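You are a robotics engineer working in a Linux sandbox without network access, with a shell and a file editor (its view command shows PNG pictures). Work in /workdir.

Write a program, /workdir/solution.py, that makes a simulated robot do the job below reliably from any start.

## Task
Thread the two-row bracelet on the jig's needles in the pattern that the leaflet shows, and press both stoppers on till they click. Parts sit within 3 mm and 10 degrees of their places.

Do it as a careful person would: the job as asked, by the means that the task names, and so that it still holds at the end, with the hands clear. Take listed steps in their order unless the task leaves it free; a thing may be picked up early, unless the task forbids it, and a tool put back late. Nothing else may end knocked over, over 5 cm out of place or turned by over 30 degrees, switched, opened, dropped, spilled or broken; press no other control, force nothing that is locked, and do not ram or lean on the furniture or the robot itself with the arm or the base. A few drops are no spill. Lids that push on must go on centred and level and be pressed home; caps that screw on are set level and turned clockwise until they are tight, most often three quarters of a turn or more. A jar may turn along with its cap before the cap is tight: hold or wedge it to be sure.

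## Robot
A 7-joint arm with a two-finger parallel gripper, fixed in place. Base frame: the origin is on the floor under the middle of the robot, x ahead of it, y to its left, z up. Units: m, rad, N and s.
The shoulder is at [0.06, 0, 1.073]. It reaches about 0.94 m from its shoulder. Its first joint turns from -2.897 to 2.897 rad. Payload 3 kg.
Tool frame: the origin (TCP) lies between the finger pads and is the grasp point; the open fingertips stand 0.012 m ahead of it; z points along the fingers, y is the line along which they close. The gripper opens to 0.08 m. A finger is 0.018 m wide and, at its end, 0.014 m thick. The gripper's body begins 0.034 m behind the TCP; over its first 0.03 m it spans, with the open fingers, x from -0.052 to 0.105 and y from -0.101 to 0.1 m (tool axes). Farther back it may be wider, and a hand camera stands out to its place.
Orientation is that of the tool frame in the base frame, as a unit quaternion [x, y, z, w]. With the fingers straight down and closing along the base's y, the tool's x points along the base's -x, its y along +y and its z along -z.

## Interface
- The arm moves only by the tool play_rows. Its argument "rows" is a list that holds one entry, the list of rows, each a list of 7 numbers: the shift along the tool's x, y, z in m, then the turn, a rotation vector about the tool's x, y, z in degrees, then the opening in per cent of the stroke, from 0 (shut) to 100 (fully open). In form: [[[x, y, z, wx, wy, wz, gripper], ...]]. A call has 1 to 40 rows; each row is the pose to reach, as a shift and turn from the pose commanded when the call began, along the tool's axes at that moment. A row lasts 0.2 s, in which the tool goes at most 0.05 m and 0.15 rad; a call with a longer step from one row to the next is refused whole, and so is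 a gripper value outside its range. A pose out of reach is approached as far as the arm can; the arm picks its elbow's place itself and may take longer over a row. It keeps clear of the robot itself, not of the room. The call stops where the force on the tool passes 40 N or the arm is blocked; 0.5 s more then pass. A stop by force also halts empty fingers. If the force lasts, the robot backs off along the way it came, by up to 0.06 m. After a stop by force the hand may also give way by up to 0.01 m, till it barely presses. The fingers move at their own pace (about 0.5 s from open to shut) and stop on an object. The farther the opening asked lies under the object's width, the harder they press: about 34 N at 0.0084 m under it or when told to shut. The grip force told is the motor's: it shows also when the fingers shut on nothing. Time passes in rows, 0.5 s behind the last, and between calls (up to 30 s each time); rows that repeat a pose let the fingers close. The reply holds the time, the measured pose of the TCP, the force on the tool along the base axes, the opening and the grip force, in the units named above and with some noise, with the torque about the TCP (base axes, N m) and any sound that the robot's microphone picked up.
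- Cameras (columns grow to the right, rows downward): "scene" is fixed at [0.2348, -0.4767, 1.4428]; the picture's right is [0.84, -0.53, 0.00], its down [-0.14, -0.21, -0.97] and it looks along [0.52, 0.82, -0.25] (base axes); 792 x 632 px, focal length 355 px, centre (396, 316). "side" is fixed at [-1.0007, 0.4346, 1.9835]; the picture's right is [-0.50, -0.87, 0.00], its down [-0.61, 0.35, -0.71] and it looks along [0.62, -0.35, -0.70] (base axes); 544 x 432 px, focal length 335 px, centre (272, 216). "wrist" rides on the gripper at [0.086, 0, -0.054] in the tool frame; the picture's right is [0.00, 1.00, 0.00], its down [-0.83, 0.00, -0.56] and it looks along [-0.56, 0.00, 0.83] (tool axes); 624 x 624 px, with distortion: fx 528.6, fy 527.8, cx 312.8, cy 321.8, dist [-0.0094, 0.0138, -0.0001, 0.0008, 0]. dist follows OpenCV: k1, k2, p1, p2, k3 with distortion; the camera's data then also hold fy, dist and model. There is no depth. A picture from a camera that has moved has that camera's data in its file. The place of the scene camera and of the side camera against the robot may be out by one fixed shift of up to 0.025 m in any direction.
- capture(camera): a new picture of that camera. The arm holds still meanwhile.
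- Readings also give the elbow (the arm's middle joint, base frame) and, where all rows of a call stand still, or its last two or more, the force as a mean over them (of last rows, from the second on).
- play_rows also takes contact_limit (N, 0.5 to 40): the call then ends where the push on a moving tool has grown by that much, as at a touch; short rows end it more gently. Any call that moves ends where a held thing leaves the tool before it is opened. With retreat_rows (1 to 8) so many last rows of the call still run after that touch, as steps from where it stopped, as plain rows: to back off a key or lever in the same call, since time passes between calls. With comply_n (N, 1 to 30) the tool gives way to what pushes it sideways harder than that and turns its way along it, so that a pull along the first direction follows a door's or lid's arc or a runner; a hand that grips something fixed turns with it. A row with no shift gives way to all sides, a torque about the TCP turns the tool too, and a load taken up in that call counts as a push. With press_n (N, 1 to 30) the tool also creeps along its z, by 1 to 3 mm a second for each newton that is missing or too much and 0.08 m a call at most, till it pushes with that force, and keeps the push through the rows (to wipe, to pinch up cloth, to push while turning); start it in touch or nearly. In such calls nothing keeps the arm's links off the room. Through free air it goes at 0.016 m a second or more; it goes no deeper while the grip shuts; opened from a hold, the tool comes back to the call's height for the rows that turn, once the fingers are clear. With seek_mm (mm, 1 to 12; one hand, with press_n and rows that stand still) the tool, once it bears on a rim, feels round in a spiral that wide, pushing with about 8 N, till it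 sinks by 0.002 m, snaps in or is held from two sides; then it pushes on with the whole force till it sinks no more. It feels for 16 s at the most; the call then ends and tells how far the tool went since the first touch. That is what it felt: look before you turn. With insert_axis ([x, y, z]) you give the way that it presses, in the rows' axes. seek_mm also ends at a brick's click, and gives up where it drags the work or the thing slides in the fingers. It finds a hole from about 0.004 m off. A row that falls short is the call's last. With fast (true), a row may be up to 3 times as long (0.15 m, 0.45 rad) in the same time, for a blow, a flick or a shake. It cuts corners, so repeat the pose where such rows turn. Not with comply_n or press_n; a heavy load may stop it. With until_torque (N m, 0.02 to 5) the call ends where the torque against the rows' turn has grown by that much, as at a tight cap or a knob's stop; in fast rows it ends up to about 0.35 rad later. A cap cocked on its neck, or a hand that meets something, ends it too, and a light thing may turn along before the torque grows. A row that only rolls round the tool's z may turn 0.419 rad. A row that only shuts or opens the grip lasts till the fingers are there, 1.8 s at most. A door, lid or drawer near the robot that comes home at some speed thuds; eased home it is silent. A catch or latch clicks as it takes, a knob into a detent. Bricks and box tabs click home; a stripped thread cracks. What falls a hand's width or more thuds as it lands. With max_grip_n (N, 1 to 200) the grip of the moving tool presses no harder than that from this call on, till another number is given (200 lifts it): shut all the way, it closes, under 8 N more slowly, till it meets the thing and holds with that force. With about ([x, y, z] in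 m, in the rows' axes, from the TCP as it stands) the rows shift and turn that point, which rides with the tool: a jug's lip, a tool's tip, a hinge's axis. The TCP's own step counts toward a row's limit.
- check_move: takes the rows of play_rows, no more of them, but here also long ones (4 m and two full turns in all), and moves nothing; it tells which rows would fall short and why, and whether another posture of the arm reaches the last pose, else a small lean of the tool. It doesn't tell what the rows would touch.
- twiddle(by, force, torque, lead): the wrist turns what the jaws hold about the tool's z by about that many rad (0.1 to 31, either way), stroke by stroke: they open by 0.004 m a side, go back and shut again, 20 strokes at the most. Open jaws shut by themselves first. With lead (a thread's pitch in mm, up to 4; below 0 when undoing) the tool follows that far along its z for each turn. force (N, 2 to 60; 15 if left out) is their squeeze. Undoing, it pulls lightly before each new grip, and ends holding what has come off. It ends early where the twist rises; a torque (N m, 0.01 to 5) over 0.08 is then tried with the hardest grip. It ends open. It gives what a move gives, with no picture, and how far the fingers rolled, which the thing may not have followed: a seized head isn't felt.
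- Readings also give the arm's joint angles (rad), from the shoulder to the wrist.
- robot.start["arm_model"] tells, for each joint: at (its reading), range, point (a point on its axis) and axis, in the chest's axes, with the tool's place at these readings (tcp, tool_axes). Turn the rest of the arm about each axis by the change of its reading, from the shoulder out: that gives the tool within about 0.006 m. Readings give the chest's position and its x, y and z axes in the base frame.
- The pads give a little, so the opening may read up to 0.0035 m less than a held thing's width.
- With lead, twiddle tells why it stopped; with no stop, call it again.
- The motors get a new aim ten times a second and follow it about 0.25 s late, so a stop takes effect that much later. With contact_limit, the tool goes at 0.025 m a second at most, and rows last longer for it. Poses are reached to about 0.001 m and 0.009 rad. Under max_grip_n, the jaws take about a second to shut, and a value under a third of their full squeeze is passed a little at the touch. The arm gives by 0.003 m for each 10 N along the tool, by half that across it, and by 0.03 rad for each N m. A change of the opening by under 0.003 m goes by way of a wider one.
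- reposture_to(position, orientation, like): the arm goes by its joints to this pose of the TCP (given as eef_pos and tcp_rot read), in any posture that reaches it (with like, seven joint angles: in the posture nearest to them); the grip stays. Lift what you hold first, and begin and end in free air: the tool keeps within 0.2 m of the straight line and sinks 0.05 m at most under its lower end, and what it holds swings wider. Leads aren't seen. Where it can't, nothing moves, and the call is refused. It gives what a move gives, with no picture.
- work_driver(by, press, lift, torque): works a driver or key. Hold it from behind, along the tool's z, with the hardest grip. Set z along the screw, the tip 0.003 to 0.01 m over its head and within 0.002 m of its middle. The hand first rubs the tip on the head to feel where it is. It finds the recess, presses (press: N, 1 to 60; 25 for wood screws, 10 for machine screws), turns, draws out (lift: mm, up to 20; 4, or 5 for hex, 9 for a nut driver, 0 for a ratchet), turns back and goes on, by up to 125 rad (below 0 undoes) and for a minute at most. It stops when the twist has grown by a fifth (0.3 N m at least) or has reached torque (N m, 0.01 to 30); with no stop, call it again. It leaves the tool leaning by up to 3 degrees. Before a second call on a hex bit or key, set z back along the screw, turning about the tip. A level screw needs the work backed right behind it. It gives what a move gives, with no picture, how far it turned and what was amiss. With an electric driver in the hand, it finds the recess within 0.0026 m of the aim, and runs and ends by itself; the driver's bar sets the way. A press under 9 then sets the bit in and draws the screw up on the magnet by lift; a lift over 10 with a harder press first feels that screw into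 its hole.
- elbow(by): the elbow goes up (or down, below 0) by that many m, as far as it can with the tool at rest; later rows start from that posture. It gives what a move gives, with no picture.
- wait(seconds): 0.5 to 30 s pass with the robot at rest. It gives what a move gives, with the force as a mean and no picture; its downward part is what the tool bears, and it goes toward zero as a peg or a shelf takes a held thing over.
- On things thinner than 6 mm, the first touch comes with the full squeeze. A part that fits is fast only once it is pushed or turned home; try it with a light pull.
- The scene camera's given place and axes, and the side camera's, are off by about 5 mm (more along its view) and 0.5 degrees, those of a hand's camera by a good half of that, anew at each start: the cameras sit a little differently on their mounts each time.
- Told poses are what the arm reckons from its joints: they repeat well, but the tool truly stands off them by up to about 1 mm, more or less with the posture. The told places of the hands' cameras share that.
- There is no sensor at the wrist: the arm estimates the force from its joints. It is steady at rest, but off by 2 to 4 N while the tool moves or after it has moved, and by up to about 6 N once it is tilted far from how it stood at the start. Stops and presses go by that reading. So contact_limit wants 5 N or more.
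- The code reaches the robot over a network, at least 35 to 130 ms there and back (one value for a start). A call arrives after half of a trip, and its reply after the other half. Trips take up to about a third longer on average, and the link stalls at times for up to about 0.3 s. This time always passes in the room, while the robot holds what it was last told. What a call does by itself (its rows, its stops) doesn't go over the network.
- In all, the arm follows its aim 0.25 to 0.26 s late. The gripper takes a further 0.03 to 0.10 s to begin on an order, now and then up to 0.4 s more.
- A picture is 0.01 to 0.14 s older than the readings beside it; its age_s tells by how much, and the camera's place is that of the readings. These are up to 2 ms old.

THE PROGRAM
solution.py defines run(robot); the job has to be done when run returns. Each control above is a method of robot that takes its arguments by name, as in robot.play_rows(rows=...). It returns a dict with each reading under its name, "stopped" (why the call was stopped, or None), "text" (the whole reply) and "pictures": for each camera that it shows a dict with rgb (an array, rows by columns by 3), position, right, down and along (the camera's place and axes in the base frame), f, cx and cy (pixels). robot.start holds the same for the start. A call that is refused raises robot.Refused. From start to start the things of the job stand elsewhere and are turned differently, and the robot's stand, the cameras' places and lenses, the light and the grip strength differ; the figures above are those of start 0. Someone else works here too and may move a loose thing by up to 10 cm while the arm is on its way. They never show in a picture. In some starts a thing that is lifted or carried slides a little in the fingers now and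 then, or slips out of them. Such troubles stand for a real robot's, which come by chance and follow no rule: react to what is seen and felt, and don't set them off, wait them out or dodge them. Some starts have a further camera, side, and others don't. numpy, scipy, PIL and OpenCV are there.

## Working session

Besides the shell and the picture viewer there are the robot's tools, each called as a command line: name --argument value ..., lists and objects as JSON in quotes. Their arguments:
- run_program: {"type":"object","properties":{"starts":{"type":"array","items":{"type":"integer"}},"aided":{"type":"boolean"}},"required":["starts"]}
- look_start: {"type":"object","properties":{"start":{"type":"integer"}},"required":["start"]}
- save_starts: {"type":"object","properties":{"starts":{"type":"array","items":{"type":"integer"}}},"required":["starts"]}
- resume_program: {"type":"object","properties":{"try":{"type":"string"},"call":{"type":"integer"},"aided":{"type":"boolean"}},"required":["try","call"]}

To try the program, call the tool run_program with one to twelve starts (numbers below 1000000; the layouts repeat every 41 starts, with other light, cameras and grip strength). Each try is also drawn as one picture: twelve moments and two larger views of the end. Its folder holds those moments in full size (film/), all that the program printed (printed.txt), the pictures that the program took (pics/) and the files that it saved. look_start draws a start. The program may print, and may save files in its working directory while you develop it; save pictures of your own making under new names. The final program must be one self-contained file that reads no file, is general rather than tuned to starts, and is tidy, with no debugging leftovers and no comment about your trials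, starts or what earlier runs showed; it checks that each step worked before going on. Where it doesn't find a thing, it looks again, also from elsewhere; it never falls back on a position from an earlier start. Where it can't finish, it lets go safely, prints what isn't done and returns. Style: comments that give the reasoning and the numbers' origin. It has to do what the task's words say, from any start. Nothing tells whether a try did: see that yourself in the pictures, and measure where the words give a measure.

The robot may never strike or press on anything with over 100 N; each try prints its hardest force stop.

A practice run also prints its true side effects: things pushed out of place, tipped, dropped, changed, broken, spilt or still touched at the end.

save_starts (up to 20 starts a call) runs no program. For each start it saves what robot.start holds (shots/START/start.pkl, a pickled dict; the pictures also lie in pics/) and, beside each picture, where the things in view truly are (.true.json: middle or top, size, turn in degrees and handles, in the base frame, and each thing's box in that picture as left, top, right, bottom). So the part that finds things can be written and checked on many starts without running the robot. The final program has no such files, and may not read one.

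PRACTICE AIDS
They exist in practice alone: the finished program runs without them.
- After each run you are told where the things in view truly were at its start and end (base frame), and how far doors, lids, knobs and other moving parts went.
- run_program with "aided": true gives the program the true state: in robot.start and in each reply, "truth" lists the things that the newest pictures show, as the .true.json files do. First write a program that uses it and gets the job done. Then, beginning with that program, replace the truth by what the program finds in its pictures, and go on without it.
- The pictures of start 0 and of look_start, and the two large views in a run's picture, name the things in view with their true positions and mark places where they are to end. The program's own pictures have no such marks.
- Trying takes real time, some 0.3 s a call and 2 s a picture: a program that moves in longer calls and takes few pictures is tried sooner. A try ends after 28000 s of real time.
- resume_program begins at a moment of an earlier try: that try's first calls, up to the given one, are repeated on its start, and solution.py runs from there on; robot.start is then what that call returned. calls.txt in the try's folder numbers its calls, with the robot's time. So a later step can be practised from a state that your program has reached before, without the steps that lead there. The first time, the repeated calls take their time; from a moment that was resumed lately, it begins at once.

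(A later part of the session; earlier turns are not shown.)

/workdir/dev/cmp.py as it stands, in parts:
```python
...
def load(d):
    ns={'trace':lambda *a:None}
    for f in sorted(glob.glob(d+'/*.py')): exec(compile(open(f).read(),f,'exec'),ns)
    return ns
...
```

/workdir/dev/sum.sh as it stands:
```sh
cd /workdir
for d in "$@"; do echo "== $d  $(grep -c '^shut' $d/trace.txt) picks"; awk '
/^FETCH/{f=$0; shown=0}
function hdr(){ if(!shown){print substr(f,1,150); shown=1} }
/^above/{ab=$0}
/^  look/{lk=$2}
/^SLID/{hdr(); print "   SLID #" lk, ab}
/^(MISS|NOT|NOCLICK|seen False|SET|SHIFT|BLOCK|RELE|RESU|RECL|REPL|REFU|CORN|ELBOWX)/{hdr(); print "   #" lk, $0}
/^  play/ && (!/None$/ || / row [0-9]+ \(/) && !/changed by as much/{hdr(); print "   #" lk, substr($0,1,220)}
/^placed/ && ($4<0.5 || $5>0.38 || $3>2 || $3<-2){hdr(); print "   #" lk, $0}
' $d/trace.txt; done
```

```bash
cd /workdir; cat src/h_job.py
```

```text
# ---------------------------------------------------------------------------------------------------------------------
# The job

LOOK_HEIGHT = 100 * MM  # from this far over a grasp, the camera sees the part and its neighbours past the fingers
TOUCH, BUMP = 6, 8  # contact limits in N; the force reading is off by up to 4 N while the tool moves
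PRESS = 28  # N; a stopper clicks under 20 N, and the robot's own stop is at 40 N


class Unfinished(Exception):
    """The job cannot go on; the message tells why."""


class Job:
    """`held` is the part in the fingers, with its pose in the tool frame. `middles` collects where along the closing
    line the camera has seen held parts, which is where the fingers truly meet. `panel` is the leaflet's step."""

    def __init__(self, robot):
        self.arm, self.room, self.held = Arm(robot), None, None
        self.panel, self.surveys, self.middles, self.undone = 2, 0, [], []

    # Getting about

    def over_jig(self, yaw, pitch=0, back=0.0, height=TRAVEL):
        yaw += self.room.yaw
        return pose(apply(self.room.jig, UP * height) + back * hand(yaw)[:, 0], hand(yaw, pitch))

    def sight(self, point, rotation, distance, row=-0.1):
        """The tool pose that shows a point of the jig frame from this distance, `row` focal lengths below the
        picture's middle. The fingers cover the picture's lower part."""
        mount = self.arm.mount
        ray = rotation @ mount[:3, :3] @ [0, row, 1] / np.hypot(row, 1)
        return pose(apply(self.room.jig, point) - distance * ray - rotation @ mount[:3, 3], rotation)

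    def rest(self):
        """A pose over the jig with the 0.2 m of free air all round that a change of posture may need."""
        azimuth = heading(self.room.jig[:3, 3] - SHOULDER)
        return pose(SHOULDER * [1, 1, 0] + turn("z", azimuth) @ [0.51, 0, self.room.table + 0.34], hand(azimuth, 20))

    def cross(self, target, via=()):
        """Through `via`, then up, across above the needles and down. Near a wall or the end of the arm's reach, the
        hand first draws in toward the jig and turns there."""
        arm, room = self.arm, self.room

        def lifted(frame):
            return raised(frame, max(0, room.table + TRAVEL - frame[2, 3]))

        def inward(frame):
            way = (room.jig[:3, 3] - frame[:3, 3]) * [1, 1, 0]
            return shifted(frame, way * min(1, 0.1 / max(np.linalg.norm(way), MM)))

        start, end = lifted(via[-1] if via else arm.aim), lifted(target)
        direct = np.array(between(start, end, 0.02))
        wanted = min(0.03, room.hand_wall_gap(np.array([start, end])).min() - 2 * MM)
        cramped = room.hand_wall_gap(direct).min() < wanted or reach_margin(direct).min() < 2 * MM
        if arm.move(*via, start, *([inward(start), inward(end)] if cramped else []), end, target):
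            return True
        # A stretched arm cannot rise straight up; far from the needles it may rise at a slant.
        stuck = "stretched" in arm.reply["text"] and room.off_jig(arm.aim) > 0.25
        return stuck and arm.move(inward(raised(arm.aim, 0.01)), inward(lifted(arm.aim)), end, target)

    def straighten(self):
        """The arm picks its own posture, and twists when it works close to its base. This undoes that."""
        arm, rest = self.arm, self.rest()
        if not self.cross(rest):
            arm.move(raised(arm.aim, rest[2, 3] - arm.aim[2, 3]))
        if arm.aim[2, 3] > rest[2, 3] - 0.05:
            arm.untwist(rest)

    def travel(self, target, via=()):
        """Tells whether the hand has arrived, with room left in the first joint (which ends at 2.897 rad)."""
        arrived = self.cross(target, via)
        if abs(self.arm.joints[0]) < 2.75:
            return arrived
        trace("CORNERED", self.arm.joints)  # DEV
        self.straighten()
        return self.cross(target)

    # Getting to know the table

    def find_jig(self):
        """Sweeps the camera round the front of the robot, high over everything, till the jig shows twice."""
        arm = self.arm
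        for radius, pitch in ((0.45, 8), (0.40, 0), (0.5, 16)):
            for azimuth in (15, 50, -25, -50, 0, 35, 70):
                sweep = np.linspace(heading(arm.aim[:3, 3]), azimuth, 5)[1:]
                arm.move(*[pose(turn("z", a) @ [radius, 0, TABLE_GUESS + 0.43], hand(a, pitch)) for a in sweep])
                jig = spot_jig(arm.look())
                if jig is None:
                    continue
                self.room = Room(jig)
                arm.move(self.sight([0, 0, 0], hand(self.room.yaw, 20), 0.4))
                if np.isfinite(mark_pixels(arm.look(), jig)[:, 0]).sum() >= 4:
                    return
                self.room = None
        raise Unfinished("the jig was not found")

    def calibrate(self):
        """The camera's told seat is off by some 3 mm. Seen from several yaws, leans and heights, the marks give both
        that error and the needles' place; tells whether they agree. The mat round the plate gives the light's colour.
        """
        arm, jig, sightings, mat = self.arm, self.room.jig, [], []
        ring = rectangle(PLATE + 40 * MM, 0, 4 * MM)
        for stand in ((0, 20, 0, 0.36), (0,), (-60,), (55,), (170,), (125,), (90, -20, 0.08), (90, 25, -0.07, 0.225),
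                      (90,)):
            self.travel(self.over_jig(*stand))
            view = arm.look()
            sightings.append((view, mark_pixels(view, jig)))
            jig, arm.fix, _ = fit_jig(sightings, jig, True)  # at once, as a half turn would double the seat's error
            pixels = view.project(apply(jig, ring))
            mat.append(view.sample(pixels[None])[0][view.free(pixels) > 0])
        # With the seat known, all marks are sought once more, which mends any that were mistaken at first.
        for view, _ in sightings:
            view.frame = view.told @ arm.fix
        sightings = [(view, mark_pixels(view, jig)) for view, _ in sightings]
        jig, arm.fix, miss = fit_jig(sightings, jig, True)
        trace("jig", jig[:3, 3], heading(jig[:3, 0]), miss, [int(np.isfinite(m[:, 0]).sum()) for _, m in sightings])  # DEV
        self.room = Room(jig, np.median(np.concatenate(mat), 0))
        return miss < 1.5 and np.isfinite([marks for _, marks in sightings]).mean() > 0.5

    def read_pattern(self):
        """Looks at the leaflet's middle from far enough to see all of it, and if need be from other angles."""
        for pitch, distance in ((-15, 0.45), (-22, 0.47), (-8, 0.45)):
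            self.travel(self.sight([0.26, 0, 0.12], hand(self.room.yaw, pitch), distance, -0.12))
            steps = read_leaflet(self.arm.look(), self.room.jig)
            if steps is not None:
                return steps
        raise Unfinished("the leaflet could not be read")

    def survey(self):
        """Maps trays and parts from five overlapping views along the table. Each further survey looks from other
        places, and also round the foot of the stack."""
        room, views = self.room, []
        x, shift = ((-0.015, 0), (0.03, 0.07), (-0.06, -0.07))[self.surveys % 3]
        self.surveys += 1
        self.arm.jaw = STROKE
        for y in np.linspace(-0.38, 0.38, 5) + shift:
            # The camera leans 34 degrees in the hand, so the first pitch that fits looks down most steeply.
            stands = np.array([self.sight([x, y, 0], hand(room.yaw, pitch), 0.39) for pitch in (24, 16, 8, 0, -8, -16)])
            fit = (reach_margin(stands) > 0.01) & (room.hand_wall_gap(stands) > 0.02)
            if fit.any():
                self.travel(stands[fit.argmax()])
                views.append(self.arm.look())
        for yaw in (-60, 125) if self.surveys > 1 else ():
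            self.travel(self.over_jig(yaw))
            views.append(self.arm.look())
        trays = find_trays(views, room.jig, room.white)
        room.trays = trays if len(trays) >= len(room.trays) else room.trays
        for view in views:
            update_parts(view, room)

    def check(self, part, strict=True):
        """Looks from where the hand is; tells whether the part is still there. Unless `strict`, it is taken to be
        there if this view does not show its place."""
        update_parts(self.arm.look(3), self.room, part if strict else None)
        trace("seen", part in self.room.parts, self.room.local(part.at) * 1e3, round(part.support, 2), round(part.bore, 2), part.upright)  # DEV
        return part in self.room.parts

    # Fetching a part

    def drag(self, plan):
        """The dragging finger may hide the part from the camera, so it is the touch that tells whether it is there."""
        arm, part, planned = self.arm, plan.part, plan.part.at.copy()
        arm.jaw = plan.jaw
        if not self.travel(raised(plan.frame, 70 * MM)) or not self.check(part, strict=False):
            return
        touch = shifted(plan.frame, part.at - planned)
        if np.linalg.norm(part.at - planned) > 6 * MM or not arm.move(raised(touch, 20 * MM)):
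            return
        # A stretched arm gives 4 mm before the touch is felt; the thinnest part is 8 mm high.
        arm.move(raised(touch, -6.5 * MM), stride=3 * MM, contact_limit=TOUCH)
        touched = -5 * MM < arm.aim[2, 3] - touch[2, 3] < 6 * MM  # at about the height of the part's top
        if touched:
            pressed = raised(arm.aim, -1.5 * MM)  # 5 N more, by the arm's give
            arm.play([pressed])
            arm.move(shifted(pressed, plan.shift), stride=5 * MM, contact_limit=20)
            part.at[:] += 0.85 * (arm.aim[:3, 3] - pressed[:3, 3]) * [1, 1, 0]  # it lags a little behind the finger
            part.failures = 0
        arm.move(raised(arm.aim, 70 * MM))
        self.check(part, strict=not touched)

    def approach(self, grasp):
        """Goes over the part and plans the grasp anew from that close view; None if it is gone or out of reach."""
        self.arm.jaw = grasp.jaw
        if not self.travel(raised(grasp.frame, LOOK_HEIGHT)) or not self.check(grasp.part):
            return None
        grasp = plan_grasp(self.room, grasp.part, grasp)
        trace("plan", grasp.info if grasp else "REPLAN")  # DEV
        return grasp

    def straddle(self, grasp):
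        """Lowers the open fingers round the part. Returns it as seen between them, or None if it is not there."""
        arm = self.arm
        arm.jaw = grasp.jaw
        if not arm.move(raised(grasp.frame, 22 * MM)):  # just over the tallest part
            return None
        # The last rows are short, so that the lagging arm does not overshoot on to the floor.
        steps = [raised(grasp.frame, height * MM) for height in (4, 2, 1, 0)]
        if not arm.move(*steps, stride=6 * MM, contact_limit=BUMP):
            trace("BLOCK", round((arm.aim[2, 3] - grasp.frame[2, 3]) * 1e3, 1))  # DEV
            if arm.aim[2, 3] - grasp.frame[2, 3] > 2.5 * MM:  # a finger stands on something; lower, it is the floor
                return None
            arm.move(raised(arm.aim, MM))
        if not grasp.part.trusted:
            return grasp.part.copy()
        # Along the pads, the view from above was the better one. This one adds the height and the closing line.
        view = arm.look(0)
        seen = settle(view, grasp.part.copy(), [0, MM, 1.2 * MM, 0, 0, 0], level_axes(view.tool), doubt=DOUBT)
        there = seen.support > 0.3 and np.linalg.norm(seen.at - grasp.part.at) < 2.2 * MM
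        trace("down" if there else "BLOCK gone", (seen.at - grasp.part.at) @ level_axes(view.tool) * 1e3, round(seen.support, 2))  # DEV
        return seen if there else None

    def measure_held(self, part, endwise):
        """Finds how the part, still on the table, sits in the shut fingers. Closing centres it between the pads and
        squares a bar; it may also creep along them or ride up, which look alike from the camera's slant."""
        view = self.arm.look(0)
        axes = level_axes(view.tool)
        part.at[:] += axes[:, 1] * (np.median(self.middles or 0) - axes[:, 1] @ (part.at - view.tool[:3, 3]))
        before = part.at.copy()  # DEV
        if part.kind in BARS:  # flat sides stay down, and creep as they are squared
            skew = 0 if endwise else wrap(heading(axes[:, 0]) - heading(part.frame[:3, 0]), 180)
            part.frame[:3, :3] = turn("z", skew) @ part.frame[:3, :3]
            settle(view, part, [2.5 * MM, 0.3 * MM, 0, 0, 0, 0.08 * endwise], axes)
        elif part.kind in BEADS:  # a bead rides up by a fraction of a millimetre; what looks like more is creep
            highest = part.at[2] + 0.7 * MM
            settle(view, part, [0, 0.3 * MM, 2 * MM, 0, 0, 0], axes, doubt=DOUBT)
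            part.at[:] = view.on_level(view.project(part.at), min(part.at[2], highest))
        else:  # a black stopper shows no edge against the black pads, so it is taken to be in their middle
            settle(view, part, [0, 0, 2 * MM, 0, 0, 0], axes, doubt=DOUBT)
        self.held = Part(part.kind, inverse(view.tool) @ part.frame)
        if part.kind != "stopper":
            self.middles.append(self.held.at[1])
        LOG[-1][1]["held"] = self.held.frame.copy()  # DEV
        trace("shut", self.held.at * 1e3, "moved", (part.at - before) @ axes * 1e3, round(part.support, 2), round(part.bore, 2))  # DEV

    def pick(self, grasp):
        """Tells whether the part is now in the fingers and ready for its needle."""
        arm, part = self.arm, self.straddle(grasp)
        if part is None:
            return False
        if not -3.5 * MM < arm.grip(0) - grasp.width < 1.5 * MM:  # the pads give by up to 3.5 mm
            trace("BLOCK width", arm.opening)  # DEV
            arm.grip(grasp.jaw)
            return False
        self.room.parts.remove(grasp.part)
        if grasp.part.trusted:
            self.measure_held(part, grasp.width > 30 * MM)
        else:
            self.held = Part(part.kind, inverse(arm.measured()) @ part.frame)
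            self.put_down()
        return self.held is not None

    def holding(self):
        """Whether the part is still there. The thinnest is 8 mm, so fingers under half of that have lost it."""
        if self.held is not None and self.arm.opening < 4 * MM:
            trace("RELEASED by itself", self.held.kind)  # DEV
            self.room.toppled.add(self.held.kind)
            self.held = None
        return self.held is not None

    def release(self):
        self.arm.grip(self.arm.opening + 10 * MM)
        self.held = None

    def put_down(self):
        """Sets the held part on a free spot, feeling for the table."""
        arm, room, held = self.arm, self.room, self.held
        plan = plan_rest(room, held)
        trace("SET DOWN", held.kind, room.local(plan.frame[:3, 3]) * 1e3, round(plan.cost, 1))  # DEV
        above = raised(plan.frame, 15 * MM)
        way = low_way(room, arm.aim, [above]) if arm.aim[2, 3] < room.table + CARRY else []
        if not (arm.move(*way, above) if way else self.travel(above)) and self.holding():
            self.travel(above)
        if not self.holding():
            return
        arm.move(raised(arm.aim, plan.frame[2, 3] - arm.aim[2, 3] - 3 * MM), stride=4 * MM, contact_limit=TOUCH)
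        arm.move(raised(arm.aim, 0.7 * MM))  # takes the load off before the fingers open
        spot = apply(arm.aim, held.at)
        yaw = heading((arm.aim @ held.frame)[:3, 0]) if held.kind in BARS else 0
        self.release()
        arm.move(raised(arm.aim, 40 * MM))
        spot[2] = room.floor(spot) + held.size[2] / 2
        room.parts.append(Part(held.kind, pose(spot, turn("z", yaw))))
        room.toppled.add(held.kind)

    def choose(self, kind, prefer_grasp):
        """The cheapest grasp or drag on any part of this kind, or None."""
        parts = [part for part in self.room.parts if part.kind == kind]
        plans = list(filter(None, (plan_grasp(self.room, part) for part in parts)))
        for plan in plans:
            plan.cost += 3 * plan.part.failures
        if all(plan.cost > AWKWARD for plan in plans) and not (plans and prefer_grasp):
            plans += filter(None, (plan_drag(self.room, part) for part in parts))
        return min(plans, key=lambda plan: plan.cost, default=None)

    def fetch(self, kind):
        """Gets a part of this kind into the fingers. If none is found, the table is surveyed again, from the second
        time on also for parts that have fallen over."""
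        for search in range(6):
            if search > 1:
                self.room.toppled.add(kind)
            if search:
                trace("RESURVEY", kind)  # DEV
                self.survey()
            for attempt in range(5):
                if abs(self.arm.joints[2]) > 0.9:  # the plans take the elbow to be up, with the third joint near 0
                    self.straighten()
                plan = self.choose(kind, prefer_grasp=attempt == 3)  # three drags may have brought nothing
                if plan is None:
                    break
                plan.part.failures += 1
                if plan.shift is not None:
                    trace("SHIFT", kind, self.room.local(plan.part.at) * 1e3, plan.shift @ self.room.jig[:3, :3] * 1e3)  # DEV
                    self.drag(plan)
                    continue
                trace("FETCH", kind, self.room.local(plan.part.at) * 1e3, plan.info)  # DEV
                plan = self.approach(plan)
                if plan and self.pick(plan):
                    return
        raise Unfinished(f"no {kind} part could be picked up")

    # Threading

    def follow_slide(self):
        """Looks whether the part has slid down in the fingers, or a bar has swung or, held by its ends, come square.
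        Changes within the error of that look (1.3 mm, 0.06 rad) are ignored, as the first measurement had the table
        to go by."""
        held, view = self.held, self.arm.look(0)
        LOG[-1][1]["held"] = held.frame.copy()  # DEV
        bar = held.kind in BARS
        spread = [0, 0, 2.5 * MM, 0, 0.04 * bar, 0.08 * (bar and abs(held.frame[1, 0]) > 0.7)]
        seen = settle(view, Part(held.kind, view.tool @ held.frame), spread, level_axes(view.tool), doubt=DOUBT)
        now = inverse(view.tool) @ seen.frame
        swing = Rotation.from_matrix(now[:3, :3] @ held.frame[:3, :3].T).magnitude()
        trace("above", (now[:3, 3] - held.at) * 1e3, round(np.degrees(swing), 1))  # DEV
        if np.linalg.norm(now[:3, 3] - held.at) > 1.3 * MM or swing > 0.06:
            trace("SLID")  # DEV
            held.frame = now

    def enter(self, y):
        """Carries the held part over its needle and leads it down; tells whether the needle went in. If not, it is
        tried again, at last to either side along the pads, where the part's place is known least well."""
        arm, room, held = self.arm, self.room, self.held
        depth = min(THREAD_DEPTH, NEEDLE_TIP - room.stack - 2.5 * MM)
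        for attempt, shift in enumerate(np.array([0, 0, -1.5, 1.5]) * MM):
            hover = raised(threading_pose(room, held, y), 8 * MM)
            nearby = np.linalg.norm(arm.aim[:3, 3] - hover[:3, 3]) < 0.02 and arm.aim[2, 3] > hover[2, 3] - 4 * MM
            via = plan_carry(room, arm.aim, hover) if attempt == 0 else []
            trace("carry", room.local(via[-1][:3, 3]) * 1e3 if via else None)  # DEV
            arrived = nearby or self.travel(hover, via)
            if not self.holding():
                return False
            if not arrived:
                continue
            self.follow_slide()
            level = threading_pose(room, held, y)
            level = shifted(level, shift * level_axes(level)[:, 0])
            if not arm.move(raised(level, 3 * MM)):
                continue
            arm.move(raised(level, -depth), stride=4 * MM, contact_limit=BUMP)
            if level[2, 3] - arm.aim[2, 3] > 4.5 * MM:  # more than a miss can pass by the give of arm and pads
                return True
            trace("MISS", round(shift * 1e3, 1), round((level[2, 3] - arm.aim[2, 3]) * 1e3, 1))  # DEV
            arm.move(raised(level, 8 * MM))
        return False

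    def press(self, reach):
        """Goes down a millimetre (3 N, by the arm's give) at a time till it clicks, then takes the load off."""
        arm, start, clicks = self.arm, self.arm.aim, self.arm.clicks
        for depth in np.arange(MM, reach, MM):
            if not arm.play([raised(start, -depth)]) or arm.clicks > clicks or arm.reply["ft_force"][2] > PRESS:
                break
        arm.play([raised(arm.aim, max(0, arm.measured()[2, 3] - arm.aim[2, 3]))])

    def press_from_above(self, y):
        """Presses a stopper with the shut fingertips, for when it slides in the grip before it clicks."""
        arm, room = self.arm, self.room
        top = apply(room.jig, [0, y, room.stack + SIZE["stopper"][2] + MM])
        touch = pose(top + UP * TIP_AHEAD, hand(room.yaw + 90))
        arm.move(raised(arm.aim, 25 * MM))
        arm.jaw = 0
        if self.travel(raised(touch, 12 * MM)):
            arm.move(raised(touch, -2 * MM), stride=3 * MM, contact_limit=TOUCH)
            self.press(11 * MM)

    def in_place(self, kind, y):
        """Looks from the front, and if need be from two more sides, for the part on top of the stack."""
        arm, room = self.arm, self.room
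        arm.move(raised(arm.aim, max(0, room.table + TRAVEL - arm.aim[2, 3])))
        arm.jaw = STROKE
        distance = 0.16 + 0.8 * (STACK_TOP - room.stack)  # the nearest that keeps the fingers above the needles
        for yaw, pitch in ((0, -15), (30, 0), (-30, -5)):
            self.travel(self.sight([0, 0, room.stack], hand(room.yaw + yaw, pitch), distance))
            view = arm.look()
            part = Part(kind, room.jig @ pose([0, y, room.stack + SIZE.get(kind, BEAD_SIZE)[2] / 2], turn("z", 90)))
            LOG[-1][1]["part"] = part.frame.copy()  # DEV
            height, part.holes = part.at[2], []  # the needles hide the holes
            settle(view, part, [0, 0.5 * MM, 1.2 * MM, 0, 0, 0], room.jig[:3, :3], doubt=DOUBT)
            gaps = shade(view, part, room.white)
            coloured = gaps[kind] < 0.45 or nearest(gaps) == kind
            trace("placed", kind, round((part.at[2] - height) * 1e3, 1), round(part.support, 2), round(gaps[kind], 2))  # DEV
            if part.support > 0.38 and coloured and abs(part.at[2] - height) < 3.5 * MM:  # under half the thinnest part
                return True
        return False

    def thread(self, y):
        """Puts the held part on the needle at `y`; tells whether it is on. Beads and bars slide down by themselves
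        when let go; a stopper is pressed till its click is heard."""
        arm, kind, clicks = self.arm, self.held.kind, self.arm.clicks

        def unclicked():
            return kind == "stopper" and arm.clicks == clicks

        entered = self.enter(y)
        if self.holding() and not entered:
            self.put_down()
            return False
        if self.holding():
            if unclicked():
                self.press(13 * MM)
                trace("CLICK" if arm.clicks > clicks else "NOCLICK")  # DEV
            self.release()
        elif self.room.off_jig(arm.aim) > 0.05:  # lost on the way; lost over the needles, it may have gone on
            return False
        if not self.in_place(kind, y) and (kind != "stopper" or unclicked()):
            trace("NOT PLACED")  # DEV
            self.room.toppled.add(kind)
            return False
        for _ in range(2):
            if unclicked():
                self.press_from_above(y)
                trace("RECLICK", arm.clicks - clicks)  # DEV
        if unclicked():
            self.undone.append("a stopper is on its needle but did not click")
        return True

    def build(self):
        self.find_jig()
        if not (self.calibrate() or self.calibrate()):
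            raise Unfinished("the jig's marks do not agree between the views")
        steps = self.read_pattern()
        self.survey()
        LOG[0][1].update(jig=self.room.jig, white=self.room.white, trays=self.room.trays)  # DEV
        for left, right in steps:
            for kind, y in [(left, 0.0)] if left in BARS else [(left, PITCH / 2), (right, -PITCH / 2)]:
                for _ in range(6):
                    self.fetch(kind)
                    if self.thread(y):
                        break
                    self.survey()  # a fallen part may also have knocked others aside
                else:
                    raise Unfinished(f"the {kind} part would not go on its needle")
            self.room.stack += SIZE.get(left, BEAD_SIZE)[2]
            self.panel += 1

    def withdraw(self):
        """Sets down whatever is still held and lifts the hand clear."""
        if self.room is not None:
            if self.holding():
                self.put_down()
            self.travel(self.rest())


def run(robot):
    job = Job(robot)
    try:
        job.build()
    except (Unfinished, robot.Refused) as reason:
        job.undone.append(f"the leaflet's steps from number {job.panel} on, because {reason}")
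    job.withdraw()
    if job.undone:
        print("Not done: " + "; ".join(job.undone))
    else:
        print("The bracelet is threaded as the leaflet shows, and both stoppers have clicked.")
```

```bash
cd /workdir; cat src/d_leaf.py; cat dev/load.py; cat dev/mkx.sh; cat dev/mk.sh; ls runs/033_start86; head -30 runs/033_start86/calls.txt; cat dev/devhead.py dev/devtail.py
```

```text
# ---------------------------------------------------------------------------------------------------------------------
# The leaflet: a grid of numbered panels, six to a row. The first shows the bare jig, the next thirteen one step each.

PANEL = np.array([66.9, 86.8]) * MM  # width and height
GRID_TOP = 0.278  # up the leaflet from its foot
# Colours of the drawn parts against the paper.
PRINTED = {"end": (0.5, 0.5, 0.5), "spacer": (0.53, 0.42, 0.22), "stopper": (0.18, 0.18, 0.18), "paper": (1, 1, 1),
           "teal": (0.16, 0.38, 0.38), "cream": (0.68, 0.63, 0.52), "orange": (0.64, 0.29, 0.17)}


def read_leaflet(view, jig):
    """The steps as (left needle, right needle) pairs, from the bottom up; None if the reading makes no sense."""
    step, top, left = 0.5 * MM, GRID_TOP + 0.04, 0.25
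    flat, _ = view.flatten(jig @ LEAFLET, np.arange(top, -0.02, -step), np.arange(left, -left, -step))
    # The grid's thin dark lines give its exact place and scale; its top line is sought within 20 mm.
    ink = cv2.morphologyEx(np.log(flat.mean(-1) + 4), cv2.MORPH_BLACKHAT, np.ones((9, 9)))
    down, across = np.median(ink, 1), np.median(ink, 0)
    grids = [left / step + shift + scale * PANEL[0] / step * np.arange(-3, 4)
             for shift in range(-45, 46) for scale in np.arange(0.96, 1.04, 0.004)]
    columns = max(grids, key=lambda lines: np.interp(lines, np.arange(len(across)), across).sum())
    rows = 40 + down[40:120].argmax() + np.arange(3) * np.diff(columns).mean() * PANEL[1] / PANEL[0]

    def colour(panel, below, aside):
        """The colour so many mm below the middle of a panel's top line and to its right."""
        spot = (columns[panel % 6:][:2].mean() + aside * MM / step, rows[panel // 6] + below * MM / step)
        return np.median(cv2.getRectSubPix(flat, (11, 11), spot), (0, 1))

    # Each panel draws its new parts at the same two spots over the needles; its right margin is bare paper.
    steps = [tuple(nearest(colour_gaps(colour(panel, *spot), colour(panel, 35, 26), PRINTED))
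                   for spot in ((40, -7.2), (41.5, 6.8))) for panel in range(1, 14)]
    # A sound reading has bars on both needles and fills the needles just up to the stoppers.
    paired = all((a == b or (a in BEADS and b in BEADS)) and a != "paper" for a, b in steps)
    height = sum(SIZE.get(kind, BEAD_SIZE)[2] for kind, _ in steps[:-1])
    fits = steps[-1] == ("stopper", "stopper") and abs(STACK_FOOT + height - STACK_TOP) < 4 * MM
    return steps if paired and fits else None
import glob,sys,pickle,json,time,re
sys.path.insert(0,'dev')
from sheet import sheet
def trace(*a): pass
for f in sorted(glob.glob('src/*.py')): exec(compile(open(f).read(),f,'exec'))
np.set_printoptions(precision=2,suppress=True,linewidth=180)
def truth(s):
    T={}
    for c in ['scene','wrist','side']:
        for t in json.load(open(f'shots/{s}/pics/000_{c}.true.json'))['things']: T[tuple(t['centre'])]=t
    return list(T.values())
def draw(im,view,part,k=1,col=(255,0,255)):
    for p in view.project(apply(part.frame,part.outline(view)[0])): cv2.circle(im,(int((p[0]+.5)*k*16-8),int((p[1]+.5)*k*16-8)),12,col,-1,cv2.LINE_AA,4)
def crop(view,part,r=40,size=200,text='',col=(255,0,255)):
    k=size/(2*r);c=np.round(view.project(part.at)).astype(int)
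    im=cv2.getRectSubPix(view.rgb.astype(np.uint8),(2*r,2*r),(c[0]-0.5,c[1]-0.5));im=cv2.resize(im,(size,size),interpolation=cv2.INTER_CUBIC)
    for p in view.project(apply(part.frame,part.outline(view)[0])):
        q=(p-(c-r)+.5)*k-.5; cv2.circle(im,(int(q[0]*16),int(q[1]*16)),10,col,-1,cv2.LINE_AA,4)
    for i,t in enumerate(text.split('\n')): cv2.putText(im,t,(2,12+13*i),0,0.42,(255,255,0),1)
    return im
def log(run):
    L=pickle.load(open(run+'/log.pkl','rb'))
    for t,r in L:
        p=r['pictures']['wrist']
        if p['rgb'].ndim<3: p['rgb']=cv2.imdecode(p['rgb'],1)
    return L
def getview(r,margin=3):
    v=View(r['pictures']['wrist'],r['fix']); v.tool=r['aim']
    for b in box_corners(fingers(r['opening'])): v.cover(apply(v.tool,b),margin)
    return v
def getroom(L):
    room=Room(L[0][1]['jig'],L[0][1]['white']); room.trays=L[0][1]['trays']; return room
cd /workdir; cat src/a_base.py dev/devhead.py src/[b-z]_*.py dev/restore.py - > solution.py; python -m py_compile solution.py
cd /workdir; cat src/a_base.py dev/devhead.py src/[b-z]_*.py dev/devtail.py > solution.py; python -m py_compile solution.py
calls.txt
film
film.png
log.pkl
pics
printed.txt
solution.py
trace.txt
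1 2.9 s play_rows
2 3.8 s elbow
3 6.5 s play_rows
4 7.3 s elbow
5 8.3 s play_rows
6 9.4 s wait
7 9.4 s capture
8 11.0 s play_rows
9 11.9 s elbow
10 12.7 s play_rows
11 13.5 s elbow
12 14.3 s play_rows
13 15.4 s wait
14 15.4 s capture
15 17.1 s play_rows
16 17.9 s elbow
17 18.7 s play_rows
18 19.6 s elbow
19 20.5 s play_rows
20 21.6 s wait
21 21.6 s capture
22 23.2 s play_rows
23 24.1 s elbow
24 24.8 s play_rows
25 25.7 s elbow
26 26.4 s play_rows
27 27.5 s wait
28 27.6 s capture
29 29.1 s play_rows
30 30.0 s elbow
import pickle, sys, time
LOG = []
TRACE = open("trace.txt", "w", buffering=1)
np.set_printoptions(precision=2, suppress=True, linewidth=200)
def trace(*a): print(*a, file=TRACE)
def dump():
    out = []
    for tag, r in LOG:
        r = dict(r); p = dict(r["pictures"]["wrist"]); p["rgb"] = cv2.imencode(".jpg", np.asarray(p["rgb"]), [cv2.IMWRITE_JPEG_QUALITY, 97, cv2.IMWRITE_JPEG_SAMPLING_FACTOR, cv2.IMWRITE_JPEG_SAMPLING_FACTOR_444])[1]
        r["pictures"] = {"wrist": p}; out.append((tag, r))
    pickle.dump(out, open("log.pkl", "wb"))
def tagof():
    f = sys._getframe(2); v = f.f_locals; name = f.f_code.co_name
    kind = v.get("kind") or getattr(v.get("held") or v.get("part") or getattr(v.get("grasp"), "part", None), "kind", "")
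    name = {"find_jig": "search", "calibrate": "cal", "read_pattern": "leaf", "survey": "sur", "check": {"approach": "look"}.get(f.f_back.f_code.co_name, "drag"), "straddle": "down", "measure_held": "shut", "follow_slide": "above", "in_place": "front"}.get(name, name)
    return f"{kind}_{name}" if kind else name


_run = run
def run(robot):
    try:
        _run(robot)
    finally:
        dump()
```

save_starts --starts '[86,89]'

```text
shots/86: start.pkl, pics/000_scene.true.json, pics/000_wrist.true.json, pics/000_side.true.json
shots/89: start.pkl, pics/000_scene.true.json, pics/000_wrist.true.json, pics/000_side.true.json
```

```bash
cd /workdir; ls shots | tr '\n' ' '; sh dev/sum.sh runs/033_* 2>&1 | cut -c1-220 | head -60
```

```text
0 1 10 11 12 13 14 15 16 17 18 19 2 20 21 22 23 24 25 26 27 3 4 5 6 7 8 86 89 9 == runs/033_start86  0 picks

   #   play 28 [ 434.7  116.5 1170. ] [425.6 397.5 105.5] [-1.6, -0.1, -1.3] 0.0799 2.9  row 5 (row 5: the arm would meet the robot's body; short by 0.008 m and 0.052 rad) None
   #   play 24 [ 434.7  116.5 1170. ] [342.  422.4  58.6] [-0.7, -0.1, -1.8] 0.0799 6.5  row 8 (row 8: the arm would meet the robot's body; short by 0.015 m and 0.122 rad) None
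   #   play 18 [ 434.7  116.5 1170. ] [342.1 422.8  58.5] [-0.8, 1.0, -1.7] 0.0799 8.3  row 2 (row 2: the arm would meet the robot's body; short by 0.015 m and 0.122 rad) None
   #0   play 12 [ 289.3  344.7 1170. ] [120.5 287.2  27.4] [-0.6, 0.9, -1.8] 0.0799 11.0  row 1 (row 1: the arm would meet the robot's body; short by 0.027 m and 0.035 rad) None
   #0   play 12 [ 289.3  344.7 1170. ] [120.5 287.2  27.4] [-0.7, 1.1, -1.6] 0.0799 12.7  row 1 (row 1: the arm would meet the robot's body; short by 0.027 m and 0.035 rad) None
   #0   play 12 [ 289.3  344.7 1170. ] [120.5 287.2  27.4] [-0.6, 1.0, -1.5] 0.0799 14.3  row 1 (row 1: the arm would meet the robot's body; short by 0.027 m and 0.035 rad) None
   #1   play 24 [ 407.8 -190.2 1170. ] [635.1 390.1  99.8] [-0.5, 0.9, -1.3] 0.0799 17.1  row 1 (row 1: the arm would meet the robot's body; short by 0.037 m and 0.035 rad) None
   #1   play 24 [ 407.8 -190.2 1170. ] [635.1 390.1  99.8] [-0.5, 1.0, -1.2] 0.0799 18.7  row 1 (row 1: the arm would meet the robot's body; short by 0.037 m and 0.035 rad) None
   #1   play 24 [ 407.8 -190.2 1170. ] [635.1 390.1  99.8] [-0.1, 1.0, -1.3] 0.0799 20.5  row 1 (row 1: the arm would meet the robot's body; short by 0.037 m and 0.035 rad) None
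   #2   play 28 [ 289.3 -344.7 1170. ] [779.7 272.8 120.3] [-0.7, 1.2, -1.2] 0.0799 23.2  row 1 (row 1: the arm would meet the robot's body; short by 0.037 m and 0.052 rad) None
   #2   play 28 [ 289.3 -344.7 1170. ] [779.7 272.8 120.3] [-0.8, 1.0, -1.3] 0.0799 24.8  row 1 (row 1: the arm would meet the robot's body; short by 0.037 m and 0.052 rad) None
   #2   play 28 [ 289.3 -344.7 1170. ] [779.7 272.8 120.3] [-0.6, 1.1, -1.3] 0.0799 26.4  row 1 (row 1: the arm would meet the robot's body; short by 0.037 m and 0.052 rad) None
   #3   play 20 [ 450.    0. 1170.] [452.9 434.9  74.3] [-0.5, 0.8, -1.3] 0.0799 29.1  row 1 (row 1: the arm would meet the robot's body; short by 0.035 m and 0.017 rad) None
   #3   play 20 [ 450.    0. 1170.] [452.9 434.9  74.3] [-0.3, 0.9, -1.3] 0.0799 30.8  row 1 (row 1: the arm would meet the robot's body; short by 0.035 m and 0.017 rad) None
   #3   play 20 [ 450.    0. 1170.] [452.9 434.9  74.3] [-0.5, 0.9, -1.5] 0.0799 32.4  row 1 (row 1: the arm would meet the robot's body; short by 0.035 m and 0.017 rad) None
   #4   play 12 [ 368.6  258.1 1170. ] [204.3 361.3  39.4] [-0.5, 0.9, -1.5] 0.0799 35.2  row 1 (row 1: the arm would meet the robot's body; short by 0.037 m and 0.017 rad) None
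   #4   play 12 [ 368.6  258.1 1170. ] [204.3 361.3  39.4] [-0.5, 0.8, -1.6] 0.0799 36.8  row 1 (row 1: the arm would meet the robot's body; short by 0.036 m and 0.017 rad) None
   #4   play 12 [ 368.6  258.1 1170. ] [204.3 361.3  39.4] [-0.3, 0.7, -1.6] 0.0799 38.4  row 1 (row 1: the arm would meet the robot's body; short by 0.036 m and 0.017 rad) None
   #5   play 8 [ 153.9  422.9 1170. ] [ 42.4 157.   16.7] [-0.3, 0.6, -1.9] 0.0799 41.1  row 1 (row 1: the arm would meet the robot's body; short by 0.022 m and 0.105 rad) None
   #5   play 8 [ 153.9  422.9 1170. ] [ 42.4 157.   16.7] [-0.5, 0.7, -2.0] 0.0799 42.7  row 1 (row 1: the arm would meet the robot's body; short by 0.022 m and 0.105 rad) None
   #5   play 8 [ 153.9  422.9 1170. ] [ 42.4 157.   16.7] [-0.6, 0.5, -2.1] 0.0799 44.4  row 1 (row 1: the arm would meet the robot's body; short by 0.022 m and 0.105 rad) None
   #6   play 16 [ 386.4  103.5 1170. ] [294.6 421.6  10.6] [-0.8, 0.8, -1.6] 0.0799 47.0  row 1 (row 1: the arm would meet the robot's body; short by 0.034 m and 0.035 rad) None
   #6   play 16 [ 386.4  103.5 1170. ] [294.6 421.6  10.6] [-0.8, 0.8, -1.6] 0.0799 48.7  row 1 (row 1: the arm would meet the robot's body; short by 0.034 m and 0.035 rad) None
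   #6   play 16 [ 386.4  103.5 1170. ] [294.6 421.6  10.6] [-0.8, 1.0, -1.5] 0.0799 50.4  row 1 (row 1: the arm would meet the robot's body; short by 0.034 m and 0.035 rad) None
   #7   play 9 [ 257.1  306.4 1170. ] [ 70.8 280.5   9.7] [-1.2, 0.7, -1.8] 0.0799 53.1  row 1 (row 1: the arm would meet the robot's body; short by 0.023 m and 0.035 rad) None
   #7   play 9 [ 257.1  306.4 1170. ] [ 70.9 280.8   9.8] [-1.0, 0.7, -1.5] 0.0799 54.8  row 1 (row 1: the arm would meet the robot's body; short by 0.023 m and 0.052 rad) None
   #7   play 9 [ 257.1  306.4 1170. ] [ 70.9 280.8   9.8] [-0.7, 0.7, -1.6] 0.0799 56.4  row 1 (row 1: the arm would meet the robot's body; short by 0.023 m and 0.052 rad) None
   #8   play 21 [ 362.5 -169.  1170. ] [586.  390.6   9.8] [-0.9, 0.6, -1.7] 0.0799 59.1  row 1 (row 1: the arm would meet the robot's body; short by 0.035 m and 0.035 rad) None
   #8   play 21 [ 362.5 -169.  1170. ] [586.  390.6   9.8] [-1.0, 0.7, -1.7] 0.0799 60.8  row 1 (row 1: the arm would meet the robot's body; short by 0.035 m and 0.035 rad) None
   #8   play 21 [ 362.5 -169.  1170. ] [586.  390.6   9.8] [-0.8, 0.7, -1.9] 0.0799 62.4  row 1 (row 1: the arm would meet the robot's body; short by 0.035 m and 0.035 rad) None
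   #9   play 28 [ 257.1 -306.4 1170. ] [733.6 275.4   9.8] [-0.8, 0.7, -2.0] 0.0799 65.1  row 1 (row 1: the arm would meet the robot's body; short by 0.036 m and 0.052 rad) None
   #9   play 28 [ 257.1 -306.4 1170. ] [733.6 275.4   9.8] [-0.8, 0.9, -2.1] 0.0799 66.7  row 1 (row 1: the arm would meet the robot's body; short by 0.036 m and 0.052 rad) None
   #9   play 28 [ 257.1 -306.4 1170. ] [733.6 275.4   9.8] [-0.8, 1.0, -2.0] 0.0799 68.4  row 1 (row 1: the arm would meet the robot's body; short by 0.036 m and 0.052 rad) None
   #10   play 17 [ 400.    0. 1170.] [403.5 432.6   9.8] [-0.8, 0.9, -1.7] 0.0799 71.0  row 1 (row 1: the arm would meet the robot's body; short by 0.033 m and 0.035 rad) None
   #10   play 17 [ 400.    0. 1170.] [403.5 432.6   9.8] [-0.5, 1.1, -1.8] 0.0799 72.7  row 1 (row 1: the arm would meet the robot's body; short by 0.033 m and 0.035 rad) None
   #10   play 17 [ 400.    0. 1170.] [403.5 432.6   9.8] [-0.5, 1.0, -1.6] 0.0799 74.3  row 1 (row 1: the arm would meet the robot's body; short by 0.033 m and 0.035 rad) None
   #11   play 12 [ 327.7  229.4 1170. ] [154.7 356.4   9.8] [-0.4, 1.1, -1.8] 0.0799 76.9  row 1 (row 1: the arm would meet the robot's body; short by 0.035 m and 0.035 rad) None
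   #11   play 12 [ 327.7  229.4 1170. ] [154.7 356.4   9.8] [-0.4, 1.1, -1.5] 0.0799 78.6  row 1 (row 1: the arm would meet the robot's body; short by 0.035 m and 0.035 rad) None
   #11   play 12 [ 327.7  229.4 1170. ] [154.7 356.4   9.8] [-0.7, 1.0, -1.6] 0.0799 80.2  row 1 (row 1: the arm would meet the robot's body; short by 0.035 m and 0.035 rad) None
   #12   play 5 [ 136.8  375.9 1170. ] [  1.8 135.4   7. ] [-0.9, 0.1, -1.0] 0.0799 82.9  row 1 (row 1: the arm would meet the robot's body; short by 0.008 m and 0.035 rad) None
   #12   play 5 [ 136.8  375.9 1170. ] [  1.5 135.9   7.1] [-0.4, 0.3, -1.5] 0.0799 84.5  row 1 (row 1: the arm would meet the robot's body; short by 0.008 m and 0.035 rad) None
   #12   play 5 [ 136.8  375.9 1170. ] [  1.5 135.9   7.1] [-0.3, 0.3, -1.2] 0.0799 86.2  row 1 (row 1: the arm would meet the robot's body; short by 0.008 m and 0.035 rad) None
   #13   play 20 [ 483.   129.4 1170. ] [366.  404.3 112.3] [-0.4, 0.4, -1.4] 0.0799 88.8  row 1 (row 1: the arm would meet the robot's body; short by 0.033 m and 0.052 rad) None
   #13   play 20 [ 483.   129.4 1170. ] [366.  404.3 112.3] [-0.5, 0.3, -1.5] 0.0799 90.4  row 1 (row 1: the arm would meet the robot's body; short by 0.033 m and 0.052 rad) None
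   #13   play 20 [ 483.   129.4 1170. ] [366.  404.3 112.3] [-0.4, 0.2, -1.5] 0.0799 92.0  row 1 (row 1: the arm would meet the robot's body; short by 0.033 m and 0.052 rad) None
   #14   play 12 [ 321.4  383.  1170. ] [163.4 264.   54.2] [-0.5, 0.4, -1.7] 0.0799 94.7  row 1 (row 1: the arm would meet the robot's body; short by 0.037 m and 0.07 rad) None
   #14   play 12 [ 321.4  383.  1170. ] [163.4 264.   54.2] [-0.6, 0.4, -1.7] 0.0799 96.3  row 1 (row 1: the arm would meet the robot's body; short by 0.037 m and 0.07 rad) None
   #14   play 12 [ 321.4  383.  1170. ] [163.4 264.   54.2] [-0.7, 0.5, -1.8] 0.0799 98.0  row 1 (row 1: the arm would meet the robot's body; short by 0.037 m and 0.07 rad) None
   #15   play 27 [ 453.2 -211.3 1170. ] [642.2 385.1 191.5] [-1.0, 0.6, -1.6] 0.0799 100.6  row 1 (row 1: the arm would meet the robot's body; short by 0.04 m and 0.07 rad) None
   #15   play 27 [ 453.2 -211.3 1170. ] [642.2 385.1 191.5] [-0.8, 0.2, -1.5] 0.0799 102.3  row 1 (row 1: the arm would meet the robot's body; short by 0.04 m and 0.07 rad) None
   #15   play 27 [ 453.2 -211.3 1170. ] [642.2 385.1 191.5] [-0.5, 0.1, -1.5] 0.0799 103.9  row 1 (row 1: the arm would meet the robot's body; short by 0.04 m and 0.07 rad) None
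   #16   play 32 [ 321.4 -383.  1170. ] [783.3 277.1 232. ] [-0.7, 0.5, -2.0] 0.0799 106.5  row 1 (row 1: the arm would meet the robot's body; short by 0.036 m and 0.052 rad) None
   #16   play 32 [ 321.4 -383.  1170. ] [783.3 277.1 232. ] [-0.6, 0.6, -2.0] 0.0799 108.2  row 1 (row 1: the arm would meet the robot's body; short by 0.036 m and 0.052 rad) None
   #16   play 32 [ 321.4 -383.  1170. ] [783.3 277.1 232. ] [-0.6, 0.7, -2.2] 0.0799 109.8  row 1 (row 1: the arm would meet the robot's body; short by 0.036 m and 0.052 rad) None
   #17   play 20 [ 500.    0. 1170.] [470.4 420.9 142.3] [-0.8, 0.4, -2.2] 0.0799 112.6  row 1 (row 1: the arm would meet the robot's body; short by 0.039 m and 0.052 rad) None
   #17   play 20 [ 500.    0. 1170.] [470.4 420.9 142.3] [-0.9, 0.3, -2.1] 0.0799 114.2  row 1 (row 1: the arm would meet the robot's body; short by 0.039 m and 0.052 rad) None
   #17   play 20 [ 500.    0. 1170.] [470.4 420.9 142.3] [-1.0, 0.4, -2.2] 0.0799 115.8  row 1 (row 1: the arm would meet the robot's body; short by 0.039 m and 0.052 rad) None
   #18   play 13 [ 409.6  286.8 1170. ] [239.8 339.8  76.2] [-0.8, 0.4, -1.7] 0.0799 118.5  row 1 (row 1: the arm would meet the robot's body; short by 0.033 m and 0.052 rad) None
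```

```bash
cd /workdir; cat > dev/startposes.py <<'E'
import pickle,glob,numpy as np,os,re
from scipy.spatial.transform import Rotation
np.set_printoptions(precision=2,suppress=True,linewidth=200)
for d in sorted(glob.glob('shots/*'),key=lambda s:int(s.split('/')[1])):
    s=pickle.load(open(d+'/start.pkl','rb'))
    R=Rotation.from_quat(s['tcp_rot']).as_matrix()
    print(d.split('/')[1],np.array(s['eef_pos']),'z',R[:,2],'yaw',round(np.degrees(np.arctan2(-R[1,0],-R[0,0]))),np.array(s['joint angles']))
E
python dev/startposes.py; for r in runs/033_start{87,88,89,90,91,92,93,94,95,96,97}; do echo $r; head -1 $r/trace.txt | cut -c1-150; done
```

```text
0 [0.48 0.08 1.16] z [ 0.  0. -1.] yaw 0 [ 0.15 -0.42  0.02  2.27  0.01  1.29  0.17]
1 [0.35 0.16 1.16] z [-0.  0. -1.] yaw 0 [ 0.41 -0.73  0.07  2.5   0.05  1.37  0.45]
2 [-0.07  0.5   1.14] z [ 0. -0. -1.] yaw 0 [ 0.72 -0.24  1.03  2.03  0.22  1.25  1.66]
3 [ 0.45 -0.18  1.16] z [ 0.  0. -1.] yaw 0 [-0.41 -0.41 -0.03  2.27 -0.01  1.28 -0.43]
4 [0.3  0.41 1.11] z [ 0.  0. -1.] yaw 0 [ 1.04 -0.23  0.    2.22  0.    1.15  1.04]
5 [0.42 0.03 1.14] z [ 0.01 -0.   -1.  ] yaw 0 [ 0.06 -0.61  0.03  2.48  0.01  1.27  0.07]
6 [0.19 0.45 1.12] z [ 0.  0. -1.] yaw 0 [ 1.27 -0.28  0.01  2.23  0.    1.19  1.28]
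7 [ 0.45 -0.12  1.15] z [ 0.  0. -1.] yaw 0 [-0.26 -0.47 -0.03  2.33 -0.01  1.28 -0.28]
8 [-0.1   0.44  1.16] z [ 0.  0. -1.] yaw 0 [ 1.62 -0.31  0.27  2.16  0.08  1.28  1.86]
9 [ 0.47 -0.09  1.09] z [ 0.  0. -1.] yaw 0 [-0.18 -0.41 -0.03  2.46 -0.01  1.1  -0.2 ]
10 [0.39 0.34 1.15] z [ 0. -0. -1.] yaw 0 [ 0.78 -0.26  0.02  2.15  0.    1.26  0.79]
11 [0.14 0.42 1.09] z [ 0.  0. -1.] yaw 0 [ 1.36 -0.38  0.02  2.42  0.01  1.1   1.37]
12 [0.48 0.09 1.15] z [ 0.  0. -1.] yaw 0 [ 0.18 -0.42  0.02  2.3   0.01  1.26  0.2 ]
13 [0.31 0.4  1.08] z [ 0.  0. -1.] yaw 0 [ 1.1  -0.23 -0.08  2.3  -0.02  1.07  1.03]
14 [0.44 0.21 1.08] z [ 0.  0. -1.] yaw 0 [ 0.47 -0.36  0.03  2.43  0.01  1.07  0.5 ]
15 [0.4  0.18 1.09] z [ 0.  0. -1.] yaw 0 [ 0.44 -0.52  0.04  2.54  0.02  1.11  0.47]
16 [0.33 0.36 1.11] z [ 0.  0. -1.] yaw 0 [ 0.91 -0.34  0.01  2.33  0.    1.15  0.92]
17 [0.43 0.22 1.08] z [ 0.  0. -1.] yaw 0 [ 0.5  -0.36  0.02  2.42  0.01  1.08  0.52]
18 [0.01 0.47 1.12] z [ 0.  0. -1.] yaw 0 [ 0.85 -0.36  0.76  2.22  0.26  1.2   1.48]
19 [ 0.31 -0.43  1.07] z [ 0.  0. -1.] yaw 0 [-1.02 -0.14 -0.03  2.24 -0.01  1.04 -1.05]
20 [0.16 0.49 1.06] z [ 0.  0. -1.] yaw 0 [ 1.36 -0.14  0.01  2.26  0.    1.02  1.37]
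21 [0.41 0.25 1.09] z [ 0.  0. -1.] yaw 0 [ 0.61 -0.36  0.01  2.39  0.01  1.11  0.62]
22 [0.53 0.01 1.07] z [ 0.  0. -1.] yaw 0 [ 0.03 -0.23  0.    2.33  0.    1.04  0.03]
23 [ 0.48 -0.04  1.12] z [ 0.  0. -1.] yaw 0 [-0.04 -0.41 -0.04  2.38 -0.02  1.18 -0.08]
24 [0.2  0.33 1.07] z [-0. -0. -1.] yaw 0 [ 1.16 -0.58  0.    2.63  0.    1.1   1.16]
25 [0.18 0.36 1.06] z [ 0. -0. -1.] yaw 0 [ 1.24 -0.52  0.    2.62  0.    1.03  1.24]
26 [0.32 0.36 1.16] z [ 0.  0. -1.] yaw 0 [ 0.92 -0.35  0.02  2.23  0.01  1.27  0.93]
27 [ 0.48 -0.21  1.1 ] z [ 0.  0. -1.] yaw 0 [ 0.11 -0.32 -0.52  2.29 -0.17  1.13 -0.32]
86 [-0.15  0.35  1.1 ] z [ 0.  0. -1.] yaw 0 [ 1.11 -0.7   0.84  2.42  0.53  1.28  1.65]
89 [ 0.5  -0.07  1.06] z [ 0.  0. -1.] yaw 0 [-0.12 -0.3  -0.03  2.44 -0.01  1.   -0.14]
runs/033_start87
  play 7 [ 434.7  116.5 1170. ] [0.3 0.1 0. ] [-0.1, -0.7, 1.7] 0.0799 2.0   None
runs/033_start88
  play 22 [ 434.7  116.5 1170. ] [ 0.6 -0.6 -0.2] [-1.3, -0.1, -1.7] 0.0802 5.2   None
runs/033_start89
  play 10 [ 434.7  116.5 1170. ] [-0.4  0.7  0.5] [-0.3, -1.4, 1.5] 0.0802 2.6   None
runs/033_start90
  play 21 [ 434.7  116.5 1170. ] [-0.3 -0.2  0.2] [0.8, 1.3, 0.7] 0.08 4.8   None
runs/033_start91
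  play 9 [ 434.7  116.5 1170. ] [ 0.5 -0.5  0.1] [-0.6, -1.3, 0.5] 0.08 2.4   None
runs/033_start92
  play 10 [ 434.7  116.5 1170. ] [0.6 0.5 0.1] [2.1, 0.8, -0.9] 0.0801 2.6   None
runs/033_start93
  play 7 [ 434.7  116.5 1170. ] [-0.1 -0.2 -0.1] [0.5, 2.1, -1.1] 0.08 2.1   None
runs/033_start94
  play 12 [ 434.7  116.5 1170. ] [-0.7 -0.9  0.4] [1.5, -0.6, -0.2] 0.0801 3.0   None
runs/033_start95
  play 21 [ 434.7  116.5 1170. ] [0.4 0.7 0.3] [-0.3, 1.3, -0.5] 0.08 4.8   None
runs/033_start96
  play 9 [ 434.7  116.5 1170. ] [0.2 0.6 0. ] [-1.1, -1.3, -0.6] 0.0799 2.4   None
runs/033_start97
  play 12 [ 434.7  116.5 1170. ] [ 0.2 -0.6 -0.1] [1.3, 0.3, -0.9] 0.0799 3.0   None
```

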